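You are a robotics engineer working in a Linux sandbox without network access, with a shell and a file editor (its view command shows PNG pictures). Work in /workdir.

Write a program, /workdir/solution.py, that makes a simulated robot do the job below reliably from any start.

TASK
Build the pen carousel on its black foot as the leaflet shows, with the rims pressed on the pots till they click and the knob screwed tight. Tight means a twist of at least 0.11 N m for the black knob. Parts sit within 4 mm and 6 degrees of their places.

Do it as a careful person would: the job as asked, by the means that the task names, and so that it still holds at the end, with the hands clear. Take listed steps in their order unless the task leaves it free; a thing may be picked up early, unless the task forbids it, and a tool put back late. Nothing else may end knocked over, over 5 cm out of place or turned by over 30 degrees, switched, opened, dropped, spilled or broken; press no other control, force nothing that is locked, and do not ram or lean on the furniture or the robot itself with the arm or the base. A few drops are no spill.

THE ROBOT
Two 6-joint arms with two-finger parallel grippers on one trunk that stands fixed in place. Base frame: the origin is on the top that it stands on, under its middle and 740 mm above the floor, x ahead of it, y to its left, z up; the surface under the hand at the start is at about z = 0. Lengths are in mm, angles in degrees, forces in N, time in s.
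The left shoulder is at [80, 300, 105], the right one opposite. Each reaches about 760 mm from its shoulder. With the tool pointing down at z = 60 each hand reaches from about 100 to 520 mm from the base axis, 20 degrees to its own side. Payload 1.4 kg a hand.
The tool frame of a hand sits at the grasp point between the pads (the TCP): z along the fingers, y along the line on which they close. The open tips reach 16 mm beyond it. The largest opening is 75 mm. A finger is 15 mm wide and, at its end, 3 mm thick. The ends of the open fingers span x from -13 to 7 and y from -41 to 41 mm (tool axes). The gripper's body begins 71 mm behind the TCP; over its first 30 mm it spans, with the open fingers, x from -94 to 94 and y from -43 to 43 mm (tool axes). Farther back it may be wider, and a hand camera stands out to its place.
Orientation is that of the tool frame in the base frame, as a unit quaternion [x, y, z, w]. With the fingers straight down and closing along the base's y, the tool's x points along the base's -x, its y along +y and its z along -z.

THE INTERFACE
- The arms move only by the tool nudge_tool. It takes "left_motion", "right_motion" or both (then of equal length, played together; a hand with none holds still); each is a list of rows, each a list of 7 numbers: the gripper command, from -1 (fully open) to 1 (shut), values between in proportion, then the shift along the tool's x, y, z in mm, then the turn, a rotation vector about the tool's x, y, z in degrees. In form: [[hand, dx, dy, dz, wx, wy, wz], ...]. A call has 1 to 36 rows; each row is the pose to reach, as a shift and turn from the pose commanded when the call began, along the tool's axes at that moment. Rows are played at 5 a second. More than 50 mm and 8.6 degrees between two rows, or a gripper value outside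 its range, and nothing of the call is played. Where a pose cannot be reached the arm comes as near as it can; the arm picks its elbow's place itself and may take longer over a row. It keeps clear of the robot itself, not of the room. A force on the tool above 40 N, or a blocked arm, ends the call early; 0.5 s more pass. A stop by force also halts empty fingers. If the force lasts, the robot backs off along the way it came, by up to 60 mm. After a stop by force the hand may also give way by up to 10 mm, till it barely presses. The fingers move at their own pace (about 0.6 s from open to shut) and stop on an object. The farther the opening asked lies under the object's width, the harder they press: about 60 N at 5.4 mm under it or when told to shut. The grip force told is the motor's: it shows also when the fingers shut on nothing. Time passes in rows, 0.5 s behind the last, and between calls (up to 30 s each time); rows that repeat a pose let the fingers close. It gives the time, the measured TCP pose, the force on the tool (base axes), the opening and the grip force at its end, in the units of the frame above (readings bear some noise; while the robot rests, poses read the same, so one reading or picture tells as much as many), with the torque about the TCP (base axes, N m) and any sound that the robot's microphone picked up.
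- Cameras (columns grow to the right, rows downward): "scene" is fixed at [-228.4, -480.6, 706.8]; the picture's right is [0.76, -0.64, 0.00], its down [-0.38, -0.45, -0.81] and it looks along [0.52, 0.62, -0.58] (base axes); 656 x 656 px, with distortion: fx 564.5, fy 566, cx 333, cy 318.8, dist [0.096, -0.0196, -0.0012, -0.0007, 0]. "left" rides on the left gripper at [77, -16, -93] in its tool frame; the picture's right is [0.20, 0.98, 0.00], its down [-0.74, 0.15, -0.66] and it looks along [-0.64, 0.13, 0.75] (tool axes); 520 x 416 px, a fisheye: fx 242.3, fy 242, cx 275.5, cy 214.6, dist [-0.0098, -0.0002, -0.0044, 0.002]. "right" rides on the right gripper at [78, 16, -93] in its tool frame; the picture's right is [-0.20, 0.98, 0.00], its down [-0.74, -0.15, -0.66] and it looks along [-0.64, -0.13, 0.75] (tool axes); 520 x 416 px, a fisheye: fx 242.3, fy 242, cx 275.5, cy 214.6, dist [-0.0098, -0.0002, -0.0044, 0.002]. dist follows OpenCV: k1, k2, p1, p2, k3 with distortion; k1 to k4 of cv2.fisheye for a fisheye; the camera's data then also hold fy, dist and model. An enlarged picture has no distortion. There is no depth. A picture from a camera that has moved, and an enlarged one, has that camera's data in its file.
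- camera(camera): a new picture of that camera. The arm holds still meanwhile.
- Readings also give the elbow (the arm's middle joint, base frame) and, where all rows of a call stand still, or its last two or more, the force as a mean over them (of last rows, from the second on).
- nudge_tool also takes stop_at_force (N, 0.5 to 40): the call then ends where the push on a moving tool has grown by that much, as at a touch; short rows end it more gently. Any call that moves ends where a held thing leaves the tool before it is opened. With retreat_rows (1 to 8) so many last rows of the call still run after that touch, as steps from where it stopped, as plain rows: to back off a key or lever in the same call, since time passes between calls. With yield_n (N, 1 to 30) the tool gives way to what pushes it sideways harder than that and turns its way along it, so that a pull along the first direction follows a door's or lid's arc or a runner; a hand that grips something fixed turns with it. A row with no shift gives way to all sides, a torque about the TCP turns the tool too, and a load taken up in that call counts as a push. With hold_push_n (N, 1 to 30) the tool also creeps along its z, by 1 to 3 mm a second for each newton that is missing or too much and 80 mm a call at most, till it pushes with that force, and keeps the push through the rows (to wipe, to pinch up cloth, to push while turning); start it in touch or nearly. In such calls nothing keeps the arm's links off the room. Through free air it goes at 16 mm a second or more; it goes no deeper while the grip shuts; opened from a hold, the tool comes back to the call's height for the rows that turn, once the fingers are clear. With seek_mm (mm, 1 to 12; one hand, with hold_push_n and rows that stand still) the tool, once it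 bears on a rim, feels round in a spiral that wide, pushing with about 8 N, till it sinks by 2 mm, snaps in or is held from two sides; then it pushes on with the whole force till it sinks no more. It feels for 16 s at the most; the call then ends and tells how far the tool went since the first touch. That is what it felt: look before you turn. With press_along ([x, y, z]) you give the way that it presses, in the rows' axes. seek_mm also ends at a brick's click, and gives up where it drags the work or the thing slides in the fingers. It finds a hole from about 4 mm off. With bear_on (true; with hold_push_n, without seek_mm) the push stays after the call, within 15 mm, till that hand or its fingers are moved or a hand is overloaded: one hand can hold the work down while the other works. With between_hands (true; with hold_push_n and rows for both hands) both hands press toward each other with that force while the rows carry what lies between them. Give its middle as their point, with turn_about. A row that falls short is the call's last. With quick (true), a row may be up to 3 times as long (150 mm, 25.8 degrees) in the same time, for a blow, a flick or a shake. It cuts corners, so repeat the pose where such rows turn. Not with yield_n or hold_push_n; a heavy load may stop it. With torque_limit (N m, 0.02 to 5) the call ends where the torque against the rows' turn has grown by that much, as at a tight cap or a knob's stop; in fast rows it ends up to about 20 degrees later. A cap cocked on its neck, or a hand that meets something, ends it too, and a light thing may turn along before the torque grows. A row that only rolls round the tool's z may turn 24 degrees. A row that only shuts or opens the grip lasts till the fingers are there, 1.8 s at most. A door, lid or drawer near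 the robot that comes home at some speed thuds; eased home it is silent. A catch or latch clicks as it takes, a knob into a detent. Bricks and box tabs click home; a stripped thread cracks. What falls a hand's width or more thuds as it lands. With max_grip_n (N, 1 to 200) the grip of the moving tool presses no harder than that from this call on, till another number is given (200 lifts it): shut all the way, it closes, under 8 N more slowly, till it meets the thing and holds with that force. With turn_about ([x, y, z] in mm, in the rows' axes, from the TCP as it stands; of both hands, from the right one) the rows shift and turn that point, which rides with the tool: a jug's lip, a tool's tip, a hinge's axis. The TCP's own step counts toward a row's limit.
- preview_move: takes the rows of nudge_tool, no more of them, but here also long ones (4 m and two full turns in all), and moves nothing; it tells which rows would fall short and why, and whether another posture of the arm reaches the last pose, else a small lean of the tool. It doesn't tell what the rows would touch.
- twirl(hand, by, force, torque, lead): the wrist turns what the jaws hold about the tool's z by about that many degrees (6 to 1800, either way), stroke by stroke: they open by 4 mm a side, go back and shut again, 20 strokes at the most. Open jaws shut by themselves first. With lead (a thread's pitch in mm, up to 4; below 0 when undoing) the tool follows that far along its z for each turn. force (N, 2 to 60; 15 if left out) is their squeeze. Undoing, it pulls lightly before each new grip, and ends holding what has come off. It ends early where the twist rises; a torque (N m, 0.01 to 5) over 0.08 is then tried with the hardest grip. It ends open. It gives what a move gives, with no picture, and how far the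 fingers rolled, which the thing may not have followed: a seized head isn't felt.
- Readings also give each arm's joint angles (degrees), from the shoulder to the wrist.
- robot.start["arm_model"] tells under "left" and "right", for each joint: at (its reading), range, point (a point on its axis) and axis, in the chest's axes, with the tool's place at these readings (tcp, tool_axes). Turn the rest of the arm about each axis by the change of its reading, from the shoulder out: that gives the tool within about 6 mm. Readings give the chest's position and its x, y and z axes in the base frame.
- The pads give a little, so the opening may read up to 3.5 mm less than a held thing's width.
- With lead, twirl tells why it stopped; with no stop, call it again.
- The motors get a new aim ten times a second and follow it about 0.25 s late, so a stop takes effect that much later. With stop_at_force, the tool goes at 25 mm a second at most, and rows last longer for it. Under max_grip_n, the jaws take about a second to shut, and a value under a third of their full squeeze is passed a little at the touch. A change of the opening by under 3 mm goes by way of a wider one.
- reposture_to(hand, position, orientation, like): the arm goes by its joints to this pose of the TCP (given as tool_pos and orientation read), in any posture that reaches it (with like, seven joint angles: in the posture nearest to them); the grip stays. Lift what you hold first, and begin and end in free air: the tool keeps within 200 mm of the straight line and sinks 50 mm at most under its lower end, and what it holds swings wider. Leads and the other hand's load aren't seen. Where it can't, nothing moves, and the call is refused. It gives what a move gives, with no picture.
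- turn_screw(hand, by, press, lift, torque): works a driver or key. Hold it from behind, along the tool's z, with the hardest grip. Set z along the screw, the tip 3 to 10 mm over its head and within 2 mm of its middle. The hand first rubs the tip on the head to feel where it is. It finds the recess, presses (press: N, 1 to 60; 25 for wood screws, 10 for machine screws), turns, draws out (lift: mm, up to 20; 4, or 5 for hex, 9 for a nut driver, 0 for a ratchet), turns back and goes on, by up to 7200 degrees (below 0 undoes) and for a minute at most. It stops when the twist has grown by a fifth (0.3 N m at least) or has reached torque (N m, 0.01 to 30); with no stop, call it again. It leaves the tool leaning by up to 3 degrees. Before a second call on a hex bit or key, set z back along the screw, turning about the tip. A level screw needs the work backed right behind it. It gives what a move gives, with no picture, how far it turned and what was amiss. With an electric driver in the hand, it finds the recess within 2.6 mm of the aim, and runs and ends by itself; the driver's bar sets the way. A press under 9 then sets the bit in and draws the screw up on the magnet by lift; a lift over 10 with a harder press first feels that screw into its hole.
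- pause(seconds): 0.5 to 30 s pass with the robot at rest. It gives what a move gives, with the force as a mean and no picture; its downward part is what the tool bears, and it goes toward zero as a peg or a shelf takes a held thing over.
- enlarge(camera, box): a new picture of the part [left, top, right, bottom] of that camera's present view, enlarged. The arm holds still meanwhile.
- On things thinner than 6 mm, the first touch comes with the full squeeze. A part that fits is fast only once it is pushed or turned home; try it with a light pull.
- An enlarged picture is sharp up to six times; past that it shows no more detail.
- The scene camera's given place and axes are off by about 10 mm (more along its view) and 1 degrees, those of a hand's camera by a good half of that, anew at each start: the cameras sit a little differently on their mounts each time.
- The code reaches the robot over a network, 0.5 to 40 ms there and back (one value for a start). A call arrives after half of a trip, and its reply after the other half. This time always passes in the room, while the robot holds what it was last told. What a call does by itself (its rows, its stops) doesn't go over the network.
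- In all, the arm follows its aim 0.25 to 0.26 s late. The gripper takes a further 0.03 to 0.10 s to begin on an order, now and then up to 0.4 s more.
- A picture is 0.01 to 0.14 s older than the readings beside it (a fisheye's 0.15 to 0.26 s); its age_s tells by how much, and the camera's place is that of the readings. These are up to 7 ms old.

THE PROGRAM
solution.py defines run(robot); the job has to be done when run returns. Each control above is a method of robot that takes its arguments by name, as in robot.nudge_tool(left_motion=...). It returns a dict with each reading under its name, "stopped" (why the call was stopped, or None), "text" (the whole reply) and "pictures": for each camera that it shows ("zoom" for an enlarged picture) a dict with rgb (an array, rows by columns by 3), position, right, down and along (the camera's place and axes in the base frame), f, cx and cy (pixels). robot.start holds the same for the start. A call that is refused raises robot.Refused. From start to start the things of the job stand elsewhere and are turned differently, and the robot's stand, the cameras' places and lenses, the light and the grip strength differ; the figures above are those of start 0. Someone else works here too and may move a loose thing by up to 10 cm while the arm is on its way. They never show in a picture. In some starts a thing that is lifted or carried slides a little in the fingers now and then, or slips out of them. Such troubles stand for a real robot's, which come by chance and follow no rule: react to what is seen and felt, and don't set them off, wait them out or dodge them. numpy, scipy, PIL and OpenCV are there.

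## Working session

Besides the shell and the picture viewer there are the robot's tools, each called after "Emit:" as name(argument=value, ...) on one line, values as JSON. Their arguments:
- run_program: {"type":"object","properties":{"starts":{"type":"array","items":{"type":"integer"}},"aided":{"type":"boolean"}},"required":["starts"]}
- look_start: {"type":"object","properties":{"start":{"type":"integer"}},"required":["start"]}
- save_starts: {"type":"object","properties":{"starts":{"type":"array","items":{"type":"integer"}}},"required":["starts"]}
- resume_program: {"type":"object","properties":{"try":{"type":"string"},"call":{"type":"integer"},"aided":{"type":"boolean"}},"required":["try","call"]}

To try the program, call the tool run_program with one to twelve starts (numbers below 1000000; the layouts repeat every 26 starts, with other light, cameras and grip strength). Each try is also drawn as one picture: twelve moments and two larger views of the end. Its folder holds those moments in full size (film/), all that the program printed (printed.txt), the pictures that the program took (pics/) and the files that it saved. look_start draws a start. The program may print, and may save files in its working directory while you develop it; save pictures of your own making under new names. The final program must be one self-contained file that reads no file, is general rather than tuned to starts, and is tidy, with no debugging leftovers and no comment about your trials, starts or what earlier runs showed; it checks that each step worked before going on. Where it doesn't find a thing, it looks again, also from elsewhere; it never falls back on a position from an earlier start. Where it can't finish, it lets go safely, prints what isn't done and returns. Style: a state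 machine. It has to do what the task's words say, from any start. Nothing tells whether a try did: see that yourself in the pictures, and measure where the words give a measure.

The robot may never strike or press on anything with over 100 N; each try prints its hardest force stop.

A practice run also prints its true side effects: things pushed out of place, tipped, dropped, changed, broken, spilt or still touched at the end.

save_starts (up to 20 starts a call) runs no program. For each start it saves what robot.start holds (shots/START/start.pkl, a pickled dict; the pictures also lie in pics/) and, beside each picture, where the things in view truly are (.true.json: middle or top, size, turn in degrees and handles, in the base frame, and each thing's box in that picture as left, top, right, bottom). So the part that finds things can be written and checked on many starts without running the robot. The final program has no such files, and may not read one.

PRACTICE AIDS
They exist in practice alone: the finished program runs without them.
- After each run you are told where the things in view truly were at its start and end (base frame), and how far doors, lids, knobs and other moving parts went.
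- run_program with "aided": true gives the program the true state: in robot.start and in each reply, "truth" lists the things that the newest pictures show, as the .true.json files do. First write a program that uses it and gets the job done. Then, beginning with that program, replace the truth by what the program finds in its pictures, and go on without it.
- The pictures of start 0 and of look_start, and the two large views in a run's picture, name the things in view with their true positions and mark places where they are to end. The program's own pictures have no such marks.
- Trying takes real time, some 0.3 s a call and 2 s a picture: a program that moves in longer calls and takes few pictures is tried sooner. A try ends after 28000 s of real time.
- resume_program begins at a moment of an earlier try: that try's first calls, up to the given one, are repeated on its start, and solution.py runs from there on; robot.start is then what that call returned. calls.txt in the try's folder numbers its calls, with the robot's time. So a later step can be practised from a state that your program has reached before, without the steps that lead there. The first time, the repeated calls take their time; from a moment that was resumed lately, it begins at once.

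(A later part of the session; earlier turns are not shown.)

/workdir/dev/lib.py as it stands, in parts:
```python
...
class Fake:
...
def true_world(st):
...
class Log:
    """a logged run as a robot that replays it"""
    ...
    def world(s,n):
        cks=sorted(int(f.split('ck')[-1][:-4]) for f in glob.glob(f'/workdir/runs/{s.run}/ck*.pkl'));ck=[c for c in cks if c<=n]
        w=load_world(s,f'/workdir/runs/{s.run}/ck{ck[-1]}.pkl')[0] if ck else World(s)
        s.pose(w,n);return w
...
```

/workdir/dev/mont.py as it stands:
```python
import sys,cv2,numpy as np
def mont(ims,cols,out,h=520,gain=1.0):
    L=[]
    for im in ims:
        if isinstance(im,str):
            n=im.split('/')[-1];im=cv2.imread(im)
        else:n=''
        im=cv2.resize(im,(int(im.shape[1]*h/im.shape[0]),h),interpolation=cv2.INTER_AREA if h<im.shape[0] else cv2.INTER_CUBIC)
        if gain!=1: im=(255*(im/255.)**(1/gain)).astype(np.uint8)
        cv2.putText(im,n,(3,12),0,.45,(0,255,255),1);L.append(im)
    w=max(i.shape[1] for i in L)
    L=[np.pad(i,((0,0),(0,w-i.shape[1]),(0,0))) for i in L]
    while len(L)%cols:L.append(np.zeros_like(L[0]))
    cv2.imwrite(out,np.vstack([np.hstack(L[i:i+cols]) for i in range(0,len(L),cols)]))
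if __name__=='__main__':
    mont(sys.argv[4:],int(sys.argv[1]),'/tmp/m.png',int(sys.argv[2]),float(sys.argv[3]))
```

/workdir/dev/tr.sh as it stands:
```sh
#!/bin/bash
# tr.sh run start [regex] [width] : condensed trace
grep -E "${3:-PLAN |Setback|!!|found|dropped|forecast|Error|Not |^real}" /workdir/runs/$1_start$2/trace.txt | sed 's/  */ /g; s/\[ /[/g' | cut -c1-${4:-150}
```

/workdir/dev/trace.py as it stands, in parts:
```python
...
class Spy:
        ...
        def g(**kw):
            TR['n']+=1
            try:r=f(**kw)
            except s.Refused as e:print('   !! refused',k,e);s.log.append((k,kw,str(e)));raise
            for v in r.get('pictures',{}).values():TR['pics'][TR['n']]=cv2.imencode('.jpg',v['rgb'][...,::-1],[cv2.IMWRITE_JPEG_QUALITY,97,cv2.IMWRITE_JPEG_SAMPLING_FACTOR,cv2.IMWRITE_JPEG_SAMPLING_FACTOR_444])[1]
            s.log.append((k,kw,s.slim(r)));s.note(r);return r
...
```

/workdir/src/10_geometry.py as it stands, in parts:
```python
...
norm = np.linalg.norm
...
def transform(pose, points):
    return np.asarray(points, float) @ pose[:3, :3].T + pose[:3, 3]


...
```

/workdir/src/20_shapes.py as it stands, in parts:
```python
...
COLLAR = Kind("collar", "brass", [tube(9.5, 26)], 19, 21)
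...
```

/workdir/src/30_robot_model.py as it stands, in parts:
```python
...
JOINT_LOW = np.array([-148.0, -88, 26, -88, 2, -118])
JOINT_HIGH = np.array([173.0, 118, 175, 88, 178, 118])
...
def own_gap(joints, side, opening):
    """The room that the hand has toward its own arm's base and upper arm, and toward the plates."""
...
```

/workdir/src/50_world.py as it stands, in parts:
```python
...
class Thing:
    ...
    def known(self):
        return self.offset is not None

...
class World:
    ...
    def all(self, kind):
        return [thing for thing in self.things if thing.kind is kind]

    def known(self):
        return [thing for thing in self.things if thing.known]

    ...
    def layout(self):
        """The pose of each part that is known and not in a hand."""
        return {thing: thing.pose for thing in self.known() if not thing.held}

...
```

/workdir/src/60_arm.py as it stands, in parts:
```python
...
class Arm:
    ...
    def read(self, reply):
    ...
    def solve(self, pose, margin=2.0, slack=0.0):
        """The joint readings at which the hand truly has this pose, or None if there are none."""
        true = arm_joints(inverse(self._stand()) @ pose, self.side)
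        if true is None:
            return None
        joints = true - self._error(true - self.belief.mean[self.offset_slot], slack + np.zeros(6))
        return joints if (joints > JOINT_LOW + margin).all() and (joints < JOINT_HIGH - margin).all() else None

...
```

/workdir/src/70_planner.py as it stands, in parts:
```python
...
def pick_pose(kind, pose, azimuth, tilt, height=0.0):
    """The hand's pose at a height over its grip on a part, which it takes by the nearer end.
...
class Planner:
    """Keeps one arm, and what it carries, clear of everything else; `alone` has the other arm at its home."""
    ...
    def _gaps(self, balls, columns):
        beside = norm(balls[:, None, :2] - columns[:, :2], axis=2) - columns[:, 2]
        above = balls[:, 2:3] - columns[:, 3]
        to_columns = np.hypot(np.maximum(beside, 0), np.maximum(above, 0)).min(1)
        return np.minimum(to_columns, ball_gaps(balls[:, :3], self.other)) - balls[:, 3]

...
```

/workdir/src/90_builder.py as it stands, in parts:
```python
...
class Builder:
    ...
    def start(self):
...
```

Emit:
run_program(starts=[4,10,26,27,32,28,29,36,38,37], aided=true)

```text
start 4: the program ran to its end; ended at 984 s after 617 calls; force stops 0; side effects: none; picture: runs/025_start4/film.png
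truly, at the start (base frame, mm): blue bearing ring middle [342.0, 377.0, 6.0], turned 126.0 degrees; wooden turntable middle [637.0, 470.0, 19.0], turned 136.0 degrees; long silver sleeve middle [601.0, 339.0, 31.0], turned -126.0 degrees; red clip dish middle [566.0, 172.0, 8.0], turned 0.0 degrees; brass collar middle [383.0, 350.0, 13.0], turned 140.0 degrees; small pen pot middle [388.0, 245.0, 43.0], turned -68.0 degrees; small pen pot middle [451.0, 194.0, 43.0], turned 57.0 degrees; small pen pot middle [498.0, 113.0, 43.0], turned 67.0 degrees; black knob middle [394.0, 120.0, 13.0], turned 103.0 degrees; black pot rim middle [235.0, 337.0, 6.0], turned -132.0 degrees; black pot rim middle [436.0, 422.0, 6.0], turned 82.0 degrees; black pot rim middle [455.0, -18.0, 6.0], turned 175.0 degrees; carousel foot middle [509.0, 297.0, 84.0], turned -135.0 degrees; leaflet middle [343.0, -336.0, 133.0], turned -135.0 degrees; grey felt pad middle [296.0, 83.0, 7.0], turned -135.0 degrees; round magnet middle [205.0, 120.0, 6.0], turned 45.0 degrees
truly, at the end (base frame, mm): wooden turntable middle [509.0, 297.0, 47.0], turned 134.0 degrees; long silver sleeve middle [509.0, 297.0, 97.0], turned -170.0 degrees; red clip dish middle [509.0, 297.0, 136.0], turned -29.0 degrees; brass collar middle [509.0, 297.0, 145.0], turned 127.0 degrees; small pen pot middle [497.0, 351.0, 77.0], turned -131.0 degrees; small pen pot middle [562.0, 281.0, 77.0], turned 86.0 degrees; small pen pot middle [469.0, 259.0, 77.0], turned 95.0 degrees; black knob middle [509.0, 297.0, 172.0], turned 132.0 degrees; black pot rim middle [469.0, 259.0, 117.0], turned -163.0 degrees; black pot rim middle [497.0, 351.0, 117.0], turned 82.0 degrees; black pot rim middle [562.0, 281.0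, 117.0], turned -155.0 degrees; leaflet middle [343.0, -336.0, 133.0], turned -135.0 degrees; white sole plate middle [322.0, -95.0, 9.0], turned -135.0 degrees; yellow foam core middle [265.0, -39.0, 7.0], turned -135.0 degrees; round magnet middle [205.0, 120.0, 6.0], turned 45.0 degrees; eraser shell middle [209.0, 18.0, 10.0], turned -135.0 degrees
      truth collar 509 297 145 tilt 0 yaw 127 z 132 158 err 7.4 10.1 0.4 lean 1.0 
      truth knob 509 297 172 tilt 0 yaw 132 z 160 185 err 7.3 10.1 -0.1 lean 0.5 
real 1200 cpu 117 calls 617 t 982.1

start 10: the program ran to its end; ended at 615 s after 425 calls; force stops 0; side effects: none; picture: runs/025_start10/film.png
truly, at the start (base frame, mm): blue bearing ring middle [324.0, 382.0, 6.0], turned -121.0 degrees; wooden turntable middle [631.0, 446.0, 19.0], turned -138.0 degrees; long silver sleeve middle [683.0, 326.0, 31.0], turned 9.0 degrees; red clip dish middle [559.0, 185.0, 8.0], turned -138.0 degrees; brass collar middle [737.0, 363.0, 13.0], turned 130.0 degrees; small pen pot middle [394.0, 428.0, 43.0], turned 67.0 degrees; small pen pot middle [334.0, 261.0, 43.0], turned 46.0 degrees; small pen pot middle [400.0, 198.0, 43.0], turned 132.0 degrees; black knob middle [499.0, 80.0, 13.0], turned 127.0 degrees; black pot rim middle [216.0, 334.0, 6.0], turned 123.0 degrees; black pot rim middle [416.0, 60.0, 6.0], turned 47.0 degrees; black pot rim middle [481.0, 155.0, 6.0], turned -143.0 degrees; leaflet middle [343.0, -336.0, 133.0], turned -135.0 degrees; carousel foot middle [509.0, 297.0, 84.0], turned -135.0 degrees; white sole plate middle [322.0, -95.0, 9.0], turned -135.0 degrees; grey felt pad middle [296.0, 83.0, 7.0], turned -135.0 degrees
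truly, at the end (base frame, mm): wooden turntable middle [509.0, 297.0, 47.0], turned -145.0 degrees; long silver sleeve middle [509.0, 297.0, 97.0], turned 172.0 degrees; red clip dish middle [509.0, 297.0, 136.0], turned -135.0 degrees; brass collar middle [737.0, 363.0, 13.0], turned 130.0 degrees; small pen pot middle [453.0, 293.0, 77.0], turned 49.0 degrees; small pen pot middle [541.0, 250.0, 77.0], turned 109.0 degrees; small pen pot middle [533.0, 347.0, 77.0], turned 100.0 degrees; black knob middle [499.0, 80.0, 13.0], turned 127.0 degrees; black pot rim middle [541.0, 250.0, 117.0], turned 48.0 degrees; black pot rim middle [453.0, 293.0, 117.0], turned 74.0 degrees; black pot rim middle [533.0, 347.0, 117.0], turned -158.0 degrees; carousel foot middle [509.0, 297.0, 84.0], turned -135.0 degrees; leaflet middle [343.0, -336.0, 133.0], turned -135.0 degrees; white sole plate middle [322.0, -95.0, 9.0], turned -135.0 degrees; leaflet middle [756.0, 128.0, 133.0], turned -133.0 degrees; yellow foam core middle [265.0, -39.0, 7.0], turned -135.0 degrees
                                                     ~~~~~~~~~~~~^^^^^^^
ValueError: None is not in list
real 735 cpu 112 calls 425 t 615.0

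start 26: the program ran to its end; ended at 1057 s after 668 calls; force stops 0; side effects: none; picture: runs/025_start26/film.png
truly, at the start (base frame, mm): blue bearing ring middle [442.0, 318.0, 6.0], turned -170.0 degrees; wooden turntable middle [310.0, 420.0, 19.0], turned -90.0 degrees; long silver sleeve middle [439.0, 423.0, 31.0], turned -17.0 degrees; red clip dish middle [123.0, 133.0, 8.0], turned 106.0 degrees; brass collar middle [462.0, 267.0, 13.0], turned -63.0 degrees; small pen pot middle [235.0, -54.0, 43.0], turned -7.0 degrees; small pen pot middle [314.0, 85.0, 43.0], turned -82.0 degrees; small pen pot middle [416.0, 164.0, 43.0], turned -150.0 degrees; black knob middle [184.0, 291.0, 13.0], turned -152.0 degrees; black pot rim middle [143.0, 21.0, 6.0], turned -146.0 degrees; black pot rim middle [351.0, -3.0, 6.0], turned 98.0 degrees; black pot rim middle [455.0, 6.0, 6.0], turned 81.0 degrees; yellow foam core middle [365.0, -190.0, 7.0], turned -90.0 degrees; carousel foot middle [300.0, 220.0, 84.0], turned -90.0 degrees; white sole plate middle [445.0, -190.0, 9.0], turned -90.0 degrees; eraser shell middle [285.0, -190.0, 10.0], turned -90.0 degrees
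truly, at the end (base frame, mm): wooden turntable middle [299.0, 220.0, 47.0], turned -92.0 degrees; long silver sleeve middle [299.0, 220.0, 97.0], turned -2.0 degrees; red clip dish middle [300.0, 220.0, 136.0], turned 119.0 degrees; brass collar middle [300.0, 220.0, 145.0], turned -36.0 degrees; small pen pot middle [354.0, 218.0, 77.0], turned 52.0 degrees; small pen pot middle [268.0, 173.0, 77.0], turned -84.0 degrees; small pen pot middle [272.0, 269.0, 77.0], turned 176.0 degrees; black knob middle [300.0, 220.0, 172.0], turned -77.0 degrees; black pot rim middle [268.0, 173.0, 117.0], turned -148.0 degrees; black pot rim middle [272.0, 269.0, 117.0], turned 112.0 degrees; black pot rim middle [354.0, 218.0, 117.0], turned 79.0 degrees; round magnet middle [210.0, -230.0, 6.0], turned 90.0 degrees; round magnet middle [210.0, -175.0, 6.0], turned 90.0 degrees; eraser shell middle [285.0, -190.0, 10.0], turned -90.0 degrees; round magnet middle [210.0, -120.0, 6.0], turned 90.0 degrees; carousel foot middle [300.0, 220.0, 84.0], turned -92.0 degrees
      truth collar 300 220 145 tilt 0 yaw -36 z 132 158 err 7.2 5.9 -0.1 lean 0.8 
      truth knob 300 220 172 tilt 0 yaw -77 z 160 185 err 7.1 5.9 -0.2 lean 0.3 
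real 1398 cpu 138 calls 668 t 1056.2

start 27: the program ran to its end; ended at 939 s after 564 calls; force stops 0; side effects: none; picture: runs/025_start27/film.png
truly, at the start (base frame, mm): blue bearing ring middle [433.0, 175.0, 6.0], turned 102.0 degrees; wooden turntable middle [254.0, 313.0, 19.0], turned -95.0 degrees; long silver sleeve middle [453.0, 111.0, 31.0], turned -111.0 degrees; red clip dish middle [451.0, 288.0, 8.0], turned -145.0 degrees; brass collar middle [245.0, -25.0, 13.0], turned -125.0 degrees; small pen pot middle [161.0, 86.0, 43.0], turned 41.0 degrees; small pen pot middle [381.0, -1.0, 43.0], turned 79.0 degrees; small pen pot middle [470.0, 16.0, 43.0], turned 69.0 degrees; black knob middle [332.0, -98.0, 13.0], turned 86.0 degrees; black pot rim middle [131.0, -134.0, 6.0], turned 172.0 degrees; black pot rim middle [221.0, -101.0, 6.0], turned -72.0 degrees; black pot rim middle [474.0, -154.0, 6.0], turned 2.0 degrees; yellow foam core middle [365.0, -290.0, 7.0], turned -90.0 degrees; white sole plate middle [445.0, -290.0, 9.0], turned -90.0 degrees; grey felt pad middle [380.0, -182.0, 7.0], turned -90.0 degrees; eraser shell middle [285.0, -290.0, 10.0], turned -90.0 degrees
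truly, at the end (base frame, mm): wooden turntable middle [299.0, 120.0, 47.0], turned -94.0 degrees; long silver sleeve middle [299.0, 120.0, 97.0], turned -98.0 degrees; red clip dish middle [300.0, 120.0, 136.0], turned -161.0 degrees; brass collar middle [300.0, 120.0, 145.0], turned -126.0 degrees; small pen pot middle [274.0, 170.0, 77.0], turned 57.0 degrees; small pen pot middle [268.0, 74.0, 77.0], turned 93.0 degrees; small pen pot middle [354.0, 116.0, 77.0], turned 54.0 degrees; black knob middle [299.0, 120.0, 172.0], turned 115.0 degrees; black pot rim middle [268.0, 74.0, 117.0], turned -84.0 degrees; black pot rim middle [274.0, 170.0, 117.0], turned -13.0 degrees; black pot rim middle [354.0, 116.0, 117.0], turned 46.0 degrees; round magnet middle [210.0, -220.0, 6.0], turned 90.0 degrees; round magnet middle [210.0, -275.0, 6.0], turned 90.0 degrees; eraser shell middle [285.0, -290.0, 10.0], turned -90.0 degrees; round magnet middle [210.0, -330.0, 6.0], turned 90.0 degrees; grey felt pad middle [300.0, -182.0, 7.0], turned -90.0 degrees
      truth collar 300 120 145 tilt 0 yaw -126 z 132 158 err -0.8 -1.1 0.6 lean 0.5 
      truth knob 299 120 172 tilt 0 yaw 115 z 160 185 err 0.1 -1.0 0.0 lean 0.6 
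real 1181 cpu 110 calls 564 t 937.5

start 32: the program ran to its end; ended at 1066 s after 682 calls; force stops 0; side effects: none; picture: runs/025_start32/film.png
truly, at the start (base frame, mm): blue bearing ring middle [135.0, 179.0, 6.0], turned -88.0 degrees; wooden turntable middle [335.0, 302.0, 19.0], turned -90.0 degrees; long silver sleeve middle [164.0, 284.0, 31.0], turned -84.0 degrees; red clip dish middle [413.0, 153.0, 8.0], turned 85.0 degrees; brass collar middle [238.0, -14.0, 13.0], turned -81.0 degrees; small pen pot middle [175.0, 63.0, 43.0], turned 48.0 degrees; small pen pot middle [331.0, -11.0, 43.0], turned 11.0 degrees; small pen pot middle [463.0, 67.0, 43.0], turned 155.0 degrees; black knob middle [180.0, -42.0, 13.0], turned 83.0 degrees; black pot rim middle [206.0, -116.0, 6.0], turned 65.0 degrees; black pot rim middle [358.0, -95.0, 6.0], turned 106.0 degrees; black pot rim middle [508.0, -162.0, 6.0], turned -4.0 degrees; yellow foam core middle [365.0, -290.0, 7.0], turned -90.0 degrees; white sole plate middle [445.0, -290.0, 9.0], turned -90.0 degrees; grey felt pad middle [380.0, -182.0, 7.0], turned -90.0 degrees; eraser shell middle [285.0, -290.0, 10.0], turned -90.0 degrees
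truly, at the end (base frame, mm): wooden turntable middle [300.0, 121.0, 47.0], turned -88.0 degrees; long silver sleeve middle [300.0, 121.0, 97.0], turned -130.0 degrees; red clip dish middle [300.0, 120.0, 136.0], turned 171.0 degrees; brass collar middle [300.0, 121.0, 145.0], turned -80.0 degrees; small pen pot middle [270.0, 169.0, 77.0], turned 64.0 degrees; small pen pot middle [273.0, 72.0, 77.0], turned 25.0 degrees; small pen pot middle [354.0, 122.0, 77.0], turned -130.0 degrees; black knob middle [300.0, 120.0, 172.0], turned 128.0 degrees; black pot rim middle [273.0, 72.0, 117.0], turned 94.0 degrees; black pot rim middle [270.0, 169.0, 117.0], turned 119.0 degrees; black pot rim middle [354.0, 122.0, 117.0], turned 21.0 degrees; round magnet middle [210.0, -220.0, 6.0], turned 90.0 degrees; round magnet middle [210.0, -275.0, 6.0], turned 90.0 degrees; eraser shell middle [285.0, -290.0, 10.0], turned -90.0 degrees; round magnet middle [210.0, -330.0, 6.0], turned 90.0 degrees; grey felt pad middle [300.0, -182.0, 7.0], turned -90.0 degrees
      truth collar 300 121 145 tilt 0 yaw -80 z 132 158 err -7.8 0.0 -0.3 lean 0.2 
      truth knob 300 120 172 tilt 0 yaw 128 z 160 185 err -8.1 0.6 -0.5 lean 0.5 
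real 1323 cpu 163 calls 682 t 1064.6

start 28: the program ran to its end; ended at 1021 s after 661 calls; force stops 0; side effects: none; picture: runs/025_start28/film.png
truly, at the start (base frame, mm): blue bearing ring middle [132.0, 227.0, 6.0], turned 74.0 degrees; wooden turntable middle [324.0, 304.0, 19.0], turned -98.0 degrees; long silver sleeve middle [273.0, -2.0, 31.0], turned -118.0 degrees; red clip dish middle [438.0, 137.0, 8.0], turned 91.0 degrees; brass collar middle [344.0, 12.0, 13.0], turned 11.0 degrees; small pen pot middle [455.0, -142.0, 43.0], turned 83.0 degrees; small pen pot middle [137.0, 126.0, 43.0], turned -108.0 degrees; small pen pot middle [452.0, -61.0, 43.0], turned -128.0 degrees; black knob middle [467.0, 57.0, 13.0], turned -46.0 degrees; black pot rim middle [96.0, 2.0, 6.0], turned -162.0 degrees; black pot rim middle [90.0, -117.0, 6.0], turned -5.0 degrees; black pot rim middle [240.0, -71.0, 6.0], turned -5.0 degrees; yellow foam core middle [365.0, -290.0, 7.0], turned -90.0 degrees; white sole plate middle [445.0, -290.0, 9.0], turned -90.0 degrees; grey felt pad middle [380.0, -182.0, 7.0], turned -90.0 degrees; eraser shell middle [285.0, -290.0, 10.0], turned -90.0 degrees
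truly, at the end (base frame, mm): wooden turntable middle [299.0, 121.0, 47.0], turned -98.0 degrees; long silver sleeve middle [300.0, 121.0, 97.0], turned -103.0 degrees; red clip dish middle [299.0, 120.0, 136.0], turned 104.0 degrees; brass collar middle [299.0, 120.0, 145.0], turned -41.0 degrees; small pen pot middle [354.0, 114.0, 77.0], turned 174.0 degrees; small pen pot middle [278.0, 172.0, 77.0], turned -108.0 degrees; small pen pot middle [265.0, 76.0, 77.0], turned -68.0 degrees; black knob middle [300.0, 121.0, 172.0], turned -91.0 degrees; black pot rim middle [265.0, 76.0, 117.0], turned 92.0 degrees; black pot rim middle [354.0, 114.0, 117.0], turned 69.0 degrees; black pot rim middle [278.0, 172.0, 117.0], turned 24.0 degrees; round magnet middle [210.0, -220.0, 6.0], turned 90.0 degrees; round magnet middle [210.0, -275.0, 6.0], turned 90.0 degrees; eraser shell middle [285.0, -290.0, 10.0], turned -90.0 degrees; round magnet middle [210.0, -330.0, 6.0], turned 90.0 degrees; grey felt pad middle [300.0, -182.0, 7.0], turned -90.0 degrees
      truth collar 299 120 145 tilt 0 yaw -41 z 132 158 err 1.0 -0.4 0.1 lean 0.3 
      truth knob 300 121 172 tilt 0 yaw -91 z 160 185 err 0.3 -1.2 -0.5 lean 0.8 
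real 1262 cpu 119 calls 661 t 1019.9

start 29: the program ran to its end; ended at 964 s after 604 calls; force stops 0; side effects: none; picture: runs/025_start29/film.png
truly, at the start (base frame, mm): blue bearing ring middle [186.0, 131.0, 6.0], turned -103.0 degrees; wooden turntable middle [373.0, 414.0, 19.0], turned 168.0 degrees; long silver sleeve middle [475.0, 20.0, 31.0], turned 85.0 degrees; red clip dish middle [457.0, 196.0, 8.0], turned -162.0 degrees; brass collar middle [228.0, 323.0, 13.0], turned -177.0 degrees; small pen pot middle [294.0, 109.0, 43.0], turned -168.0 degrees; small pen pot middle [460.0, 109.0, 43.0], turned 144.0 degrees; black knob middle [139.0, 189.0, 13.0], turned 150.0 degrees; black pot rim middle [277.0, -7.0, 6.0], turned 91.0 degrees; black pot rim middle [74.0, 122.0, 6.0], turned -179.0 degrees; black pot rim middle [368.0, 22.0, 6.0], turned -105.0 degrees; carousel foot middle [300.0, 220.0, 84.0], turned -90.0 degrees; yellow foam core middle [365.0, -190.0, 7.0], turned -90.0 degrees; white sole plate middle [445.0, -190.0, 9.0], turned -90.0 degrees; eraser shell middle [285.0, -190.0, 10.0], turned -90.0 degrees; leaflet middle [619.0, 240.0, 133.0], turned -90.0 degrees
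truly, at the end (base frame, mm): wooden turntable middle [299.0, 220.0, 47.0], turned 166.0 degrees; long silver sleeve middle [299.0, 220.0, 97.0], turned 94.0 degrees; red clip dish middle [299.0, 220.0, 136.0], turned -104.0 degrees; brass collar middle [299.0, 220.0, 145.0], turned -134.0 degrees; small pen pot middle [351.0, 235.0, 77.0], turned -19.0 degrees; small pen pot middle [259.0, 259.0, 77.0], turned -158.0 degrees; small pen pot middle [284.0, 166.0, 77.0], turned 172.0 degrees; black knob middle [299.0, 220.0, 172.0], turned 148.0 degrees; black pot rim middle [284.0, 166.0, 117.0], turned 89.0 degrees; black pot rim middle [351.0, 235.0, 117.0], turned -137.0 degrees; black pot rim middle [259.0, 259.0, 117.0], turned -93.0 degrees; round magnet middle [210.0, -230.0, 6.0], turned 90.0 degrees; round magnet middle [210.0, -175.0, 6.0], turned 90.0 degrees; eraser shell middle [285.0, -190.0, 10.0], turned -90.0 degrees; carousel foot middle [299.0, 220.0, 84.0], turned -93.0 degrees; round magnet middle [210.0, -120.0, 6.0], turned 90.0 degrees
      truth collar 299 220 145 tilt 0 yaw -134 z 132 158 err -5.3 10.5 -0.3 lean 0.8 
      truth knob 299 220 172 tilt 0 yaw 148 z 160 185 err -5.3 10.8 -0.5 lean 0.7 
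real 1206 cpu 125 calls 604 t 963.3

start 36: the program ran to its end; ended at 555 s after 386 calls; force stops 0; side effects: none; picture: runs/025_start36/film.png
truly, at the start (base frame, mm): blue bearing ring middle [324.0, 382.0, 6.0], turned -121.0 degrees; wooden turntable middle [631.0, 446.0, 19.0], turned -138.0 degrees; long silver sleeve middle [683.0, 326.0, 31.0], turned 9.0 degrees; red clip dish middle [559.0, 185.0, 8.0], turned -138.0 degrees; brass collar middle [737.0, 363.0, 13.0], turned 130.0 degrees; small pen pot middle [394.0, 428.0, 43.0], turned 67.0 degrees; small pen pot middle [334.0, 261.0, 43.0], turned 46.0 degrees; small pen pot middle [400.0, 198.0, 43.0], turned 132.0 degrees; black knob middle [499.0, 80.0, 13.0], turned 127.0 degrees; black pot rim middle [216.0, 334.0, 6.0], turned 123.0 degrees; black pot rim middle [416.0, 60.0, 6.0], turned 47.0 degrees; black pot rim middle [481.0, 155.0, 6.0], turned -143.0 degrees; carousel foot middle [509.0, 297.0, 84.0], turned -135.0 degrees; leaflet middle [343.0, -336.0, 133.0], turned -135.0 degrees; grey felt pad middle [296.0, 83.0, 7.0], turned -135.0 degrees; grey felt pad middle [352.0, 27.0, 7.0], turned -135.0 degrees
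truly, at the end (base frame, mm): wooden turntable middle [509.0, 297.0, 47.0], turned -139.0 degrees; long silver sleeve middle [509.0, 297.0, 97.0], turned 37.0 degrees; red clip dish middle [510.0, 297.0, 136.0], turned -155.0 degrees; brass collar middle [737.0, 363.0, 13.0], turned 130.0 degrees; small pen pot middle [454.0, 286.0, 77.0], turned 62.0 degrees; small pen pot middle [545.0, 256.0, 77.0], turned 18.0 degrees; small pen pot middle [527.0, 349.0, 77.0], turned 103.0 degrees; black knob middle [499.0, 80.0, 13.0], turned 127.0 degrees; black pot rim middle [545.0, 256.0, 117.0], turned 33.0 degrees; black pot rim middle [454.0, 286.0, 117.0], turned 77.0 degrees; black pot rim middle [527.0, 350.0, 117.0], turned -126.0 degrees; carousel foot middle [509.0, 297.0, 84.0], turned -135.0 degrees; leaflet middle [343.0, -336.0, 133.0], turned -135.0 degrees; white sole plate middle [322.0, -95.0, 9.0], turned -135.0 degrees; leaflet middle [756.0, 128.0, 133.0], turned -133.0 degrees; yellow foam core middle [265.0, -39.0, 7.0], turned -135.0 degrees
                                                     ~~~~~~~~~~~~^^^^^^^
ValueError: None is not in list
real 669 cpu 97 calls 386 t 555.1

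start 38: the program ran to its end; ended at 960 s after 611 calls; force stops 0; side effects: none; picture: runs/025_start38/film.png
truly, at the start (base frame, mm): blue bearing ring middle [448.0, 383.0, 6.0], turned -81.0 degrees; wooden turntable middle [663.0, 427.0, 19.0], turned -173.0 degrees; long silver sleeve middle [415.0, 455.0, 31.0], turned 101.0 degrees; red clip dish middle [614.0, 207.0, 8.0], turned 23.0 degrees; brass collar middle [534.0, 90.0, 13.0], turned 140.0 degrees; small pen pot middle [373.0, 514.0, 43.0], turned -131.0 degrees; small pen pot middle [373.0, 145.0, 43.0], turned -65.0 degrees; small pen pot middle [532.0, 169.0, 43.0], turned 33.0 degrees; black knob middle [245.0, 150.0, 13.0], turned -150.0 degrees; black pot rim middle [337.0, 362.0, 6.0], turned 42.0 degrees; black pot rim middle [264.0, 281.0, 6.0], turned 148.0 degrees; black pot rim middle [434.0, 51.0, 6.0], turned -30.0 degrees; leaflet middle [343.0, -336.0, 133.0], turned -135.0 degrees; carousel foot middle [509.0, 297.0, 84.0], turned -135.0 degrees; white sole plate middle [322.0, -95.0, 9.0], turned -135.0 degrees; grey felt pad middle [296.0, 83.0, 7.0], turned -135.0 degrees
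truly, at the end (base frame, mm): wooden turntable middle [507.0, 298.0, 47.0], turned -177.0 degrees; long silver sleeve middle [507.0, 298.0, 97.0], turned 64.0 degrees; red clip dish middle [508.0, 298.0, 136.0], turned 35.0 degrees; brass collar middle [508.0, 298.0, 145.0], turned 167.0 degrees; small pen pot middle [554.0, 328.0, 77.0], turned -119.0 degrees; small pen pot middle [510.0, 242.0, 77.0], turned 7.0 degrees; small pen pot middle [458.0, 323.0, 77.0], turned 41.0 degrees; black knob middle [507.0, 298.0, 172.0], turned -94.0 degrees; black pot rim middle [458.0, 323.0, 117.0], turned 39.0 degrees; black pot rim middle [510.0, 242.0, 117.0], turned 84.0 degrees; black pot rim middle [554.0, 328.0, 117.0], turned 12.0 degrees; leaflet middle [343.0, -336.0, 133.0], turned -135.0 degrees; white sole plate middle [322.0, -95.0, 9.0], turned -135.0 degrees; yellow foam core middle [265.0, -39.0, 7.0], turned -135.0 degrees; eraser shell middle [209.0, 18.0, 10.0], turned -135.0 degrees; round magnet middle [205.0, 120.0, 6.0], turned 45.0 degrees
      truth collar 508 298 145 tilt 0 yaw 167 z 132 158 err 3.6 6.3 0.3 lean 0.8 
      truth knob 507 298 172 tilt 0 yaw -94 z 160 185 err 4.2 6.3 0.3 lean 0.5 
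real 1224 cpu 115 calls 611 t 958.2

start 37: the program ran to its end; ended at 975 s after 605 calls; force stops 0; side effects: none; picture: runs/025_start37/film.png
truly, at the start (base frame, mm): blue bearing ring middle [177.0, 418.0, 6.0], turned -155.0 degrees; wooden turntable middle [331.0, 401.0, 19.0], turned -95.0 degrees; long silver sleeve middle [485.0, 374.0, 31.0], turned -126.0 degrees; red clip dish middle [419.0, 256.0, 8.0], turned -73.0 degrees; brass collar middle [158.0, 287.0, 13.0], turned -45.0 degrees; small pen pot middle [449.0, 142.0, 43.0], turned -168.0 degrees; small pen pot middle [345.0, 93.0, 43.0], turned -84.0 degrees; small pen pot middle [218.0, 97.0, 43.0], turned 62.0 degrees; black knob middle [256.0, -25.0, 13.0], turned 99.0 degrees; black pot rim middle [117.0, 77.0, 6.0], turned -24.0 degrees; black pot rim middle [345.0, 0.0, 6.0], turned 70.0 degrees; black pot rim middle [438.0, 1.0, 6.0], turned -76.0 degrees; carousel foot middle [300.0, 220.0, 84.0], turned -90.0 degrees; yellow foam core middle [365.0, -190.0, 7.0], turned -90.0 degrees; white sole plate middle [445.0, -190.0, 9.0], turned -90.0 degrees; eraser shell middle [285.0, -190.0, 10.0], turned -90.0 degrees
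truly, at the end (base frame, mm): wooden turntable middle [299.0, 220.0, 47.0], turned -96.0 degrees; long silver sleeve middle [299.0, 221.0, 97.0], turned 172.0 degrees; red clip dish middle [299.0, 220.0, 136.0], turned -45.0 degrees; brass collar middle [299.0, 220.0, 145.0], turned -107.0 degrees; small pen pot middle [354.0, 214.0, 77.0], turned -95.0 degrees; small pen pot middle [277.0, 271.0, 77.0], turned -101.0 degrees; small pen pot middle [266.0, 176.0, 77.0], turned 45.0 degrees; black knob middle [299.0, 220.0, 172.0], turned 142.0 degrees; black pot rim middle [266.0, 176.0, 117.0], turned -41.0 degrees; black pot rim middle [277.0, 271.0, 117.0], turned 68.0 degrees; black pot rim middle [354.0, 214.0, 117.0], turned -77.0 degrees; round magnet middle [210.0, -230.0, 6.0], turned 90.0 degrees; round magnet middle [210.0, -175.0, 6.0], turned 90.0 degrees; eraser shell middle [285.0, -190.0, 10.0], turned -90.0 degrees; round magnet middle [210.0, -120.0, 6.0], turned 90.0 degrees; carousel foot middle [299.0, 220.0, 84.0], turned -92.0 degrees
      truth collar 299 220 145 tilt 0 yaw -107 z 132 158 err -3.8 -1.7 -0.2 lean 0.3 
      truth knob 299 220 172 tilt 0 yaw 142 z 160 185 err -3.0 -1.6 -0.7 lean 1.0 
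real 1204 cpu 113 calls 605 t 974.2
```

```bash
cd /workdir && for s in 10 36; do echo == $s; dev/tr.sh 025 $s "PLAN |Setback|!!|dropped|forecast collar|found collar|Error|Not |^real" 130; done; for s in 4 26 27 32 28 29 38 37; do echo == $s; dev/tr.sh 025 $s "Setback|!!|dropped|Error|Not " 130; done
```

```text
== 10
 #12 t=8 found collar [706.57 379.36 11.38] 1 96
 #40 t=40 PLAN dish [559.65 192.4 ] -> [483.09 453.21 0. ] left 30 195 210 0 None 0.1 2.4
 #61 t=80 PLAN sleeve [685.95 335.37] -> [362.47 129.02 0. ] left 45 165 150 0 None 0.1 0.8
 !! call 78 stopped in row 9 (left hand): the held thing left the tool; the commanded pose is now the measured one ['stopped in ro
Setback: the sleeve has slipped out of the fingers
 #85 t=115 PLAN sleeve [267.34 152.74] -> [388.01 128.9 0. ] left 38 148.80782933115913 45 0.0 -42.0 inf 3.3
 #104 t=148 forecast collar inf False
 #104 t=148 PLAN blue ring [326.81 387.73] -> [513.53 304.5 15.88] left 35 195 180 68 None 0.0 2.1
 #135 t=201 forecast collar inf False
 #135 t=201 PLAN turntable [633.57 456.52] -> [513.63 305.09 27.85] left 40 195 195 36 None 0.0 1.6
 #164 t=249 forecast collar inf False
 #164 t=249 PLAN pot [405.3 204.54] -> [533.13 356.68 33.69] left 45 165 135 0 None 0.0 1.6
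 #192 t=291 forecast collar inf False
 #192 t=291 PLAN pot [397.37 434.49] -> [458.23 298.66 33.46] left 30 195 180 0 None 0.0 0.3
 #220 t=326 forecast collar inf False
 #220 t=326 PLAN pot [339.41 265.93] -> [545.11 260.17 34.28] left 48 180 240 0 None 0.0 1.7
 #250 t=368 forecast collar inf False
 #250 t=368 PLAN rim [486.93 162.13] -> [537.12 355.11 111.32] left 25 225 210 0 None 0.4 1.3
 !! call 275 None ['heard: snap']
 #279 t=408 forecast collar inf False
 #279 t=408 PLAN rim [422.45 65.64] -> [456.73 299.17 111.57] left 15 150 180 0 None 0.0 0.4
 !! call 309 None ['heard: snap']
 #313 t=456 forecast collar inf False
 #313 t=456 PLAN rim [218.24 336.91] -> [544.34 258.02 112.11] left 30 225 150 0 None 0.1 1.3
 !! call 345 None ['heard: snap']
 #349 t=507 forecast collar inf False
 #349 t=507 PLAN sleeve [383.82 125.1 ] -> [512.96 304.78 65.98] left 35 150 195 0 None 0.0 3.2
 !! call 362 stopped in row 8 (left hand): the held thing left the tool; the commanded pose is now the measured one ['stopped in r
Setback: the sleeve has slipped out of the fingers
 #369 t=533 forecast collar inf False
 #369 t=533 PLAN sleeve [386.12 124.28] -> [512.87 304.52 65.97] left 35 150 195 0 None 0.0 3.1
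 #398 t=579 forecast collar inf False
 #398 t=579 PLAN dish [484.31 453.31] -> [512.91 304.62 127.97] left 30 195 180 0 None 0.0 1.5
 #425 t=615 forecast collar inf False
 #425 t=615 dropped collar [739.9 373.14 12.97]
Setback: no hand can bring the collar to its place
ValueError: None is not in list
real 735 cpu 112 calls 425 t 615.0
== 36
 #7 t=7 found collar [725.46 387.36 14.44] 1 59
 #34 t=36 PLAN sleeve [686.4 337.8] -> [362.37 131.2 0. ] left 45 165 150 0 None 0.0 0.7
 #61 t=85 PLAN dish [569.45 194.17] -> [268.32 280.53 0. ] left 30 195 195 0 None 0.1 2.0
 #83 t=123 forecast collar inf False
 #83 t=123 PLAN blue ring [330.99 389.97] -> [517.4 306.11 15.86] left 35 195 180 68 None 0.0 2.1
Setback: the blue ring is no longer where it was
 #97 t=140 forecast collar inf False
 #97 t=140 PLAN blue ring [367.11 354.22] -> [516.93 306.29 15.86] left 35 165 180 68 None 0.2 2.3
 #125 t=182 forecast collar inf False
 #125 t=182 PLAN turntable [637.5 458.18] -> [516.71 306.94 27.99] left 40 180 180 36 None 0.0 1.6
 #159 t=232 forecast collar inf False
 #159 t=232 PLAN pot [407.48 207.28] -> [535.05 359.39 33.94] left 45 165 135 0 None 0.0 1.5
 #185 t=270 forecast collar inf False
 #185 t=270 PLAN pot [399.4 437.93] -> [461.18 297.79 33.53] left 30 195 180 0 None 0.0 0.3
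 #206 t=298 forecast collar inf False
 #206 t=298 PLAN pot [340.38 270.32] -> [550.53 267.05 34.35] left 25 180 150 0 None 0.0 1.9
 #235 t=338 forecast collar inf False
 #235 t=338 PLAN rim [487.87 166.54] -> [534.13 361.69 111.77] left 30 210 225 0 None 0.3 1.7
 !! call 261 None ['heard: snap']
 #265 t=379 forecast collar inf False
 #265 t=379 PLAN rim [424.04 70.79] -> [459.57 298.31 111.59] left 15 150 180 0 None 0.0 0.4
 !! call 297 None ['heard: snap']
 #301 t=433 forecast collar inf False
 #301 t=433 PLAN rim [219.57 342.68] -> [550.68 268.7 112.17] left 25 255 165 0 None 0.5 1.5
 !! call 326 None ['heard: snap']
 #330 t=475 forecast collar inf False
 #330 t=475 PLAN sleeve [359.16 134.27] -> [514.71 311.44 66.41] left 35 150 195 0 None 0.0 3.5
 #360 t=521 forecast collar inf False
 #360 t=521 PLAN dish [265.08 281.5 ] -> [514.12 311.82 128.42] left 30 195 180 0 None 0.0 1.5
 #386 t=555 forecast collar inf False
 #386 t=555 dropped collar [740.44 381.13 12.93]
Setback: no hand can bring the collar to its place
ValueError: None is not in list
real 669 cpu 97 calls 386 t 555.1
== 4
Setback: the blue ring is no longer where it was
 !! call 273 None ['heard: snap']
 !! call 299 None ['heard: snap']
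 !! call 329 None ['heard: snap']
 !! call 444 stopped in row 5 (left hand): the torque grew by the amount asked; the commanded pose is now the measured one ['stopp
 !! call 582 stopped in row 11 (left hand): the torque grew by the amount asked; the commanded pose is now the measured one ['stop
== 26
Setback: the rim meets something on its way down
 !! call 243 None ['heard: snap']
 !! call 278 None ['heard: snap']
 !! call 313 None ['heard: snap']
 !! call 452 stopped in row 4 (left hand): the torque grew by the amount asked; the commanded pose is now the measured one ['stopp
 !! call 572 stopped in row 4 (left hand): the torque grew by the amount asked; the commanded pose is now the measured one ['stopp
 !! call 634 stopped in row 16 (left hand): the torque grew by the amount asked; the commanded pose is now the measured one ['stop
== 27
 !! call 217 None ['heard: snap']
 !! call 243 None ['heard: snap']
 !! call 276 None ['heard: snap']
 !! call 531 stopped in row 4 (left hand): the torque grew by the amount asked; the commanded pose is now the measured one ['stopp
== 32
Setback: the pot is no longer where it was
 #86 t=121 dropped pot [177.86 75.44 24.3 ]
 !! call 351 None ['heard: snap']
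 !! call 382 None ['heard: snap']
 !! call 412 None ['heard: snap']
 !! call 647 stopped in row 11 (left hand): the torque grew by the amount asked; the commanded pose is now the measured one ['stop
== 28
 !! call 296 None ['heard: snap']
 !! call 328 None ['heard: snap']
 !! call 368 None ['heard: snap']
 !! call 629 stopped in row 5 (left hand): the torque grew by the amount asked; the commanded pose is now the measured one ['stopp
== 29
 !! call 255 None ['heard: snap']
 !! call 286 None ['heard: snap']
 !! call 317 None ['heard: snap']
 !! call 571 stopped in row 4 (left hand): the torque grew by the amount asked; the commanded pose is now the measured one ['stopp
Not sure: the rim isn't seen in its place any more.
== 38
 #43 t=45 dropped sleeve [783.6 132.72 31. ]
Setback: the pot is no longer where it was
 !! call 259 None ['heard: snap']
 !! call 289 None ['heard: snap']
 !! call 323 None ['heard: snap']
 !! call 435 stopped in row 8 (left hand): the torque grew by the amount asked; the commanded pose is now the measured one ['stopp
 !! call 573 stopped in row 5 (left hand): the torque grew by the amount asked; the commanded pose is now the measured one ['stopp
== 37
 !! call 271 None ['heard: snap']
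 !! call 302 None ['heard: snap']
 !! call 330 None ['heard: snap']
 !! call 571 stopped in row 5 (left hand): the torque grew by the amount asked; the commanded pose is now the measured one ['stopp
```

```bash
cd /workdir && cat > dev/why.py <<'EOF'
exec(open('/workdir/dev/lib.py').read())
def why(P,pose):
    a=P.arm;j=a.solve(pose)
    if j is None:
        j=a.solve(pose,-360)
        if j is None:return 'far'
        i=np.argmin(np.minimum(j-JOINT_LOW,JOINT_HIGH-j));return f'j{i}={j[i]:.0f}'
    hand,links=np.c_[transform(pose,P.hand[:,:3]),P.hand[:,3]],a.links(j);g=P._gaps(hand,P.columns);g[P.body]-=2
    _,y,_,r=np.vstack([hand,links]).T
    D=dict(h=g.min(),l=P._gaps(links[4:],P.columns).min()-5,f=(hand[:, 2] - hand[:, 3])[P.hand[:, 2] < -50].min(),w=(np.minimum(y-P.sides[0],P.sides[1]-y)-r).min(),o=own_gap(j,a.side,P.opening))
    k=min(D,key=D.get);return f'{k}{D[k]:.0f}(e{j[2]:.0f})'
EOF
cat > /tmp/t.py <<'EOF'
exec(open('/workdir/dev/why.py').read())
print([(k,j.get('range')) if isinstance(j,dict) else j for k,j in enumerate(Fake(10).start['arm_model']['left']['joints'])] if 'joints' in Fake(10).start['arm_model']['left'] else Fake(10).start['arm_model']['left'])
for run,n in(('025_start10',104),('025_start10',425),('025_start36',83),('025_start36',386)):
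  L=Log(run);w=L.world(n);t=w.all(COLLAR)[0];a=w.arms[0]
  print(run,n,t.position,norm((t.position-a.base)[:2]),'base',w.belief.mean[a.base_slot],'off',w.belief.mean[a.offset_slot])
  P=Planner(w,a,t.kind.opening,w.layout(),(t,),alone=True)
  for az in(180,187,195):
    print(az,[(tl,[why(P,pick_pose(COLLAR,t.pose,az,tl,h)) for h in(0,32)]) for tl in(48,51,53,55)])
for st in range(13):
  w=true_world(st);print(st,sorted([(int(min(norm((t.position-a.base)[:2]) for a in w.arms)),t.kind.name) for t in w.known()])[-3:])
EOF
python3 /tmp/t.py
```

```text
{'at': [0.59, 25.72, 0.0, 69.12, 85.68, 89.21, 0.88], 'range': [[-148.0, 173.0], [-88.0, 118.0], [0.0, 0.0], [2.0, 175.0], [-88.0, 88.0], [2.0, 178.0], [-118.0, 118.0]], 'point': [[60.0, 300.0, -40.9], [80.0, 299.8, 0.0], [80.0, 299.8, 0.0], [194.6, 298.6, 237.9], [443.7, 296.1, 277.0], [482.6, 295.7, 202.6], [442.7, 295.6, 167.7]], 'axis': [[0.0, 0.0, -1.0], [0.0102, 0.9999, 0.0], [0.0, 0.0, 0.0], [0.0102, 0.9999, 0.0], [0.0102, 0.9999, 0.0], [0.9999, -0.0102, -0.0091], [0.0093, 0.0136, 0.9999]], 'slides': [False, False, False, False, False, False, False], 'tcp': [397.5, 293.6, 37.1], 'tool_axes': [[-0.9999, -0.0052, 0.0093], [-0.0053, 0.9999, -0.0136], [-0.0093, -0.0136, -0.9999]]}
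025_start10 104 [740.34 374.09   0.09] 684.3637100019741 base [-11.4    0.87  -3.51  -0.28  -1.29   0.05] off [-0.87  0.95 -0.9  -2.57 -0.44 -2.32]
180 [(48, ['far', 'far']), (51, ['far', 'far']), (53, ['f2(e30)', 'h27(e32)']), (55, ['f-3(e39)', 'h23(e41)'])]
187 [(48, ['far', 'far']), (51, ['far', 'far']), (53, ['f2(e31)', 'h23(e33)']), (55, ['f-3(e40)', 'h19(e42)'])]
195 [(48, ['far', 'far']), (51, ['far', 'far']), (53, ['j2=28', 'h23(e30)']), (55, ['f-3(e38)', 'h19(e40)'])]
025_start10 425 [739.93 373.13  -0.03] 683.8500385775773 base [-11.24   0.36  -0.78  -0.18  -1.62   0.05] off [-0.84  1.15 -0.05 -3.38 -0.6  -2.22]
180 [(48, ['far', 'far']), (51, ['far', 'far']), (53, ['h-12(e31)', 'h-3(e33)']), (55, ['h-12(e40)', 'h-7(e42)'])]
187 [(48, ['far', 'far']), (51, ['far', 'far']), (53, ['h-17(e33)', 'h-3(e35)']), (55, ['h-17(e41)', 'h-8(e43)'])]
195 [(48, ['far', 'far']), (51, ['far', 'far']), (53, ['h-16(e29)', 'h-3(e32)']), (55, ['h-16(e39)', 'h-8(e41)'])]
025_start36 83 [744.85 375.11   0.09] 688.9581688570414 base [-6.92  3.41 -0.21 -0.33 -1.2   0.04] off [-0.7   0.56 -0.12 -3.08 -0.28 -2.09]
180 [(48, ['far', 'far']), (51, ['far', 'far']), (53, ['f2(e30)', 'h27(e33)']), (55, ['f-3(e39)', 'h23(e41)'])]
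187 [(48, ['far', 'far']), (51, ['far', 'far']), (53, ['f2(e32)', 'h23(e34)']), (55, ['f-3(e40)', 'h19(e42)'])]
195 [(48, ['far', 'far']), (51, ['far', 'far']), (53, ['f2(e28)', 'h23(e31)']), (55, ['f-3(e38)', 'h19(e40)'])]
025_start36 386 [740.5  381.14  -0.07] 685.3236090066562 base [-10.98   7.26  -0.44  -0.15  -1.38   0.05] off [-0.86  0.78  0.21 -3.26 -0.58 -2.  ]
180 [(48, ['far', 'far']), (51, ['far', 'far']), (53, ['h-11(e31)', 'h-2(e33)']), (55, ['h-11(e40)', 'h-7(e42)'])]
187 [(48, ['far', 'far']), (51, ['far', 'far']), (53, ['h-16(e32)', 'h-2(e35)']), (55, ['h-16(e41)', 'h-7(e43)'])]
195 [(48, ['far', 'far']), (51, ['far', 'far']), (53, ['h-16(e29)', 'h-2(e31)']), (55, ['h-15(e39)', 'h-7(e40)'])]
0 [(403, 'collar'), (415, 'rim'), (492, 'rim')]
1 [(438, 'pot'), (438, 'rim'), (498, 'pot')]
2 [(425, 'pot'), (459, 'pot'), (474, 'knob')]
3 [(414, 'rim'), (443, 'pot'), (500, 'sleeve')]
4 [(521, 'dish'), (542, 'sleeve'), (601, 'turntable')]
5 [(420, 'sleeve'), (437, 'rim'), (470, 'rim')]
6 [(396, 'pot'), (465, 'pot'), (468, 'rim')]
7 [(394, 'collar'), (457, 'pot'), (465, 'dish')]
8 [(438, 'knob'), (501, 'pot'), (508, 'pot')]
9 [(408, 'pot'), (426, 'collar'), (451, 'rim')]
10 [(589, 'turntable'), (623, 'sleeve'), (679, 'collar')]
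11 [(419, 'pot'), (431, 'sleeve'), (481, 'rim')]
12 [(518, 'collar'), (561, 'dish'), (616, 'turntable')]
```

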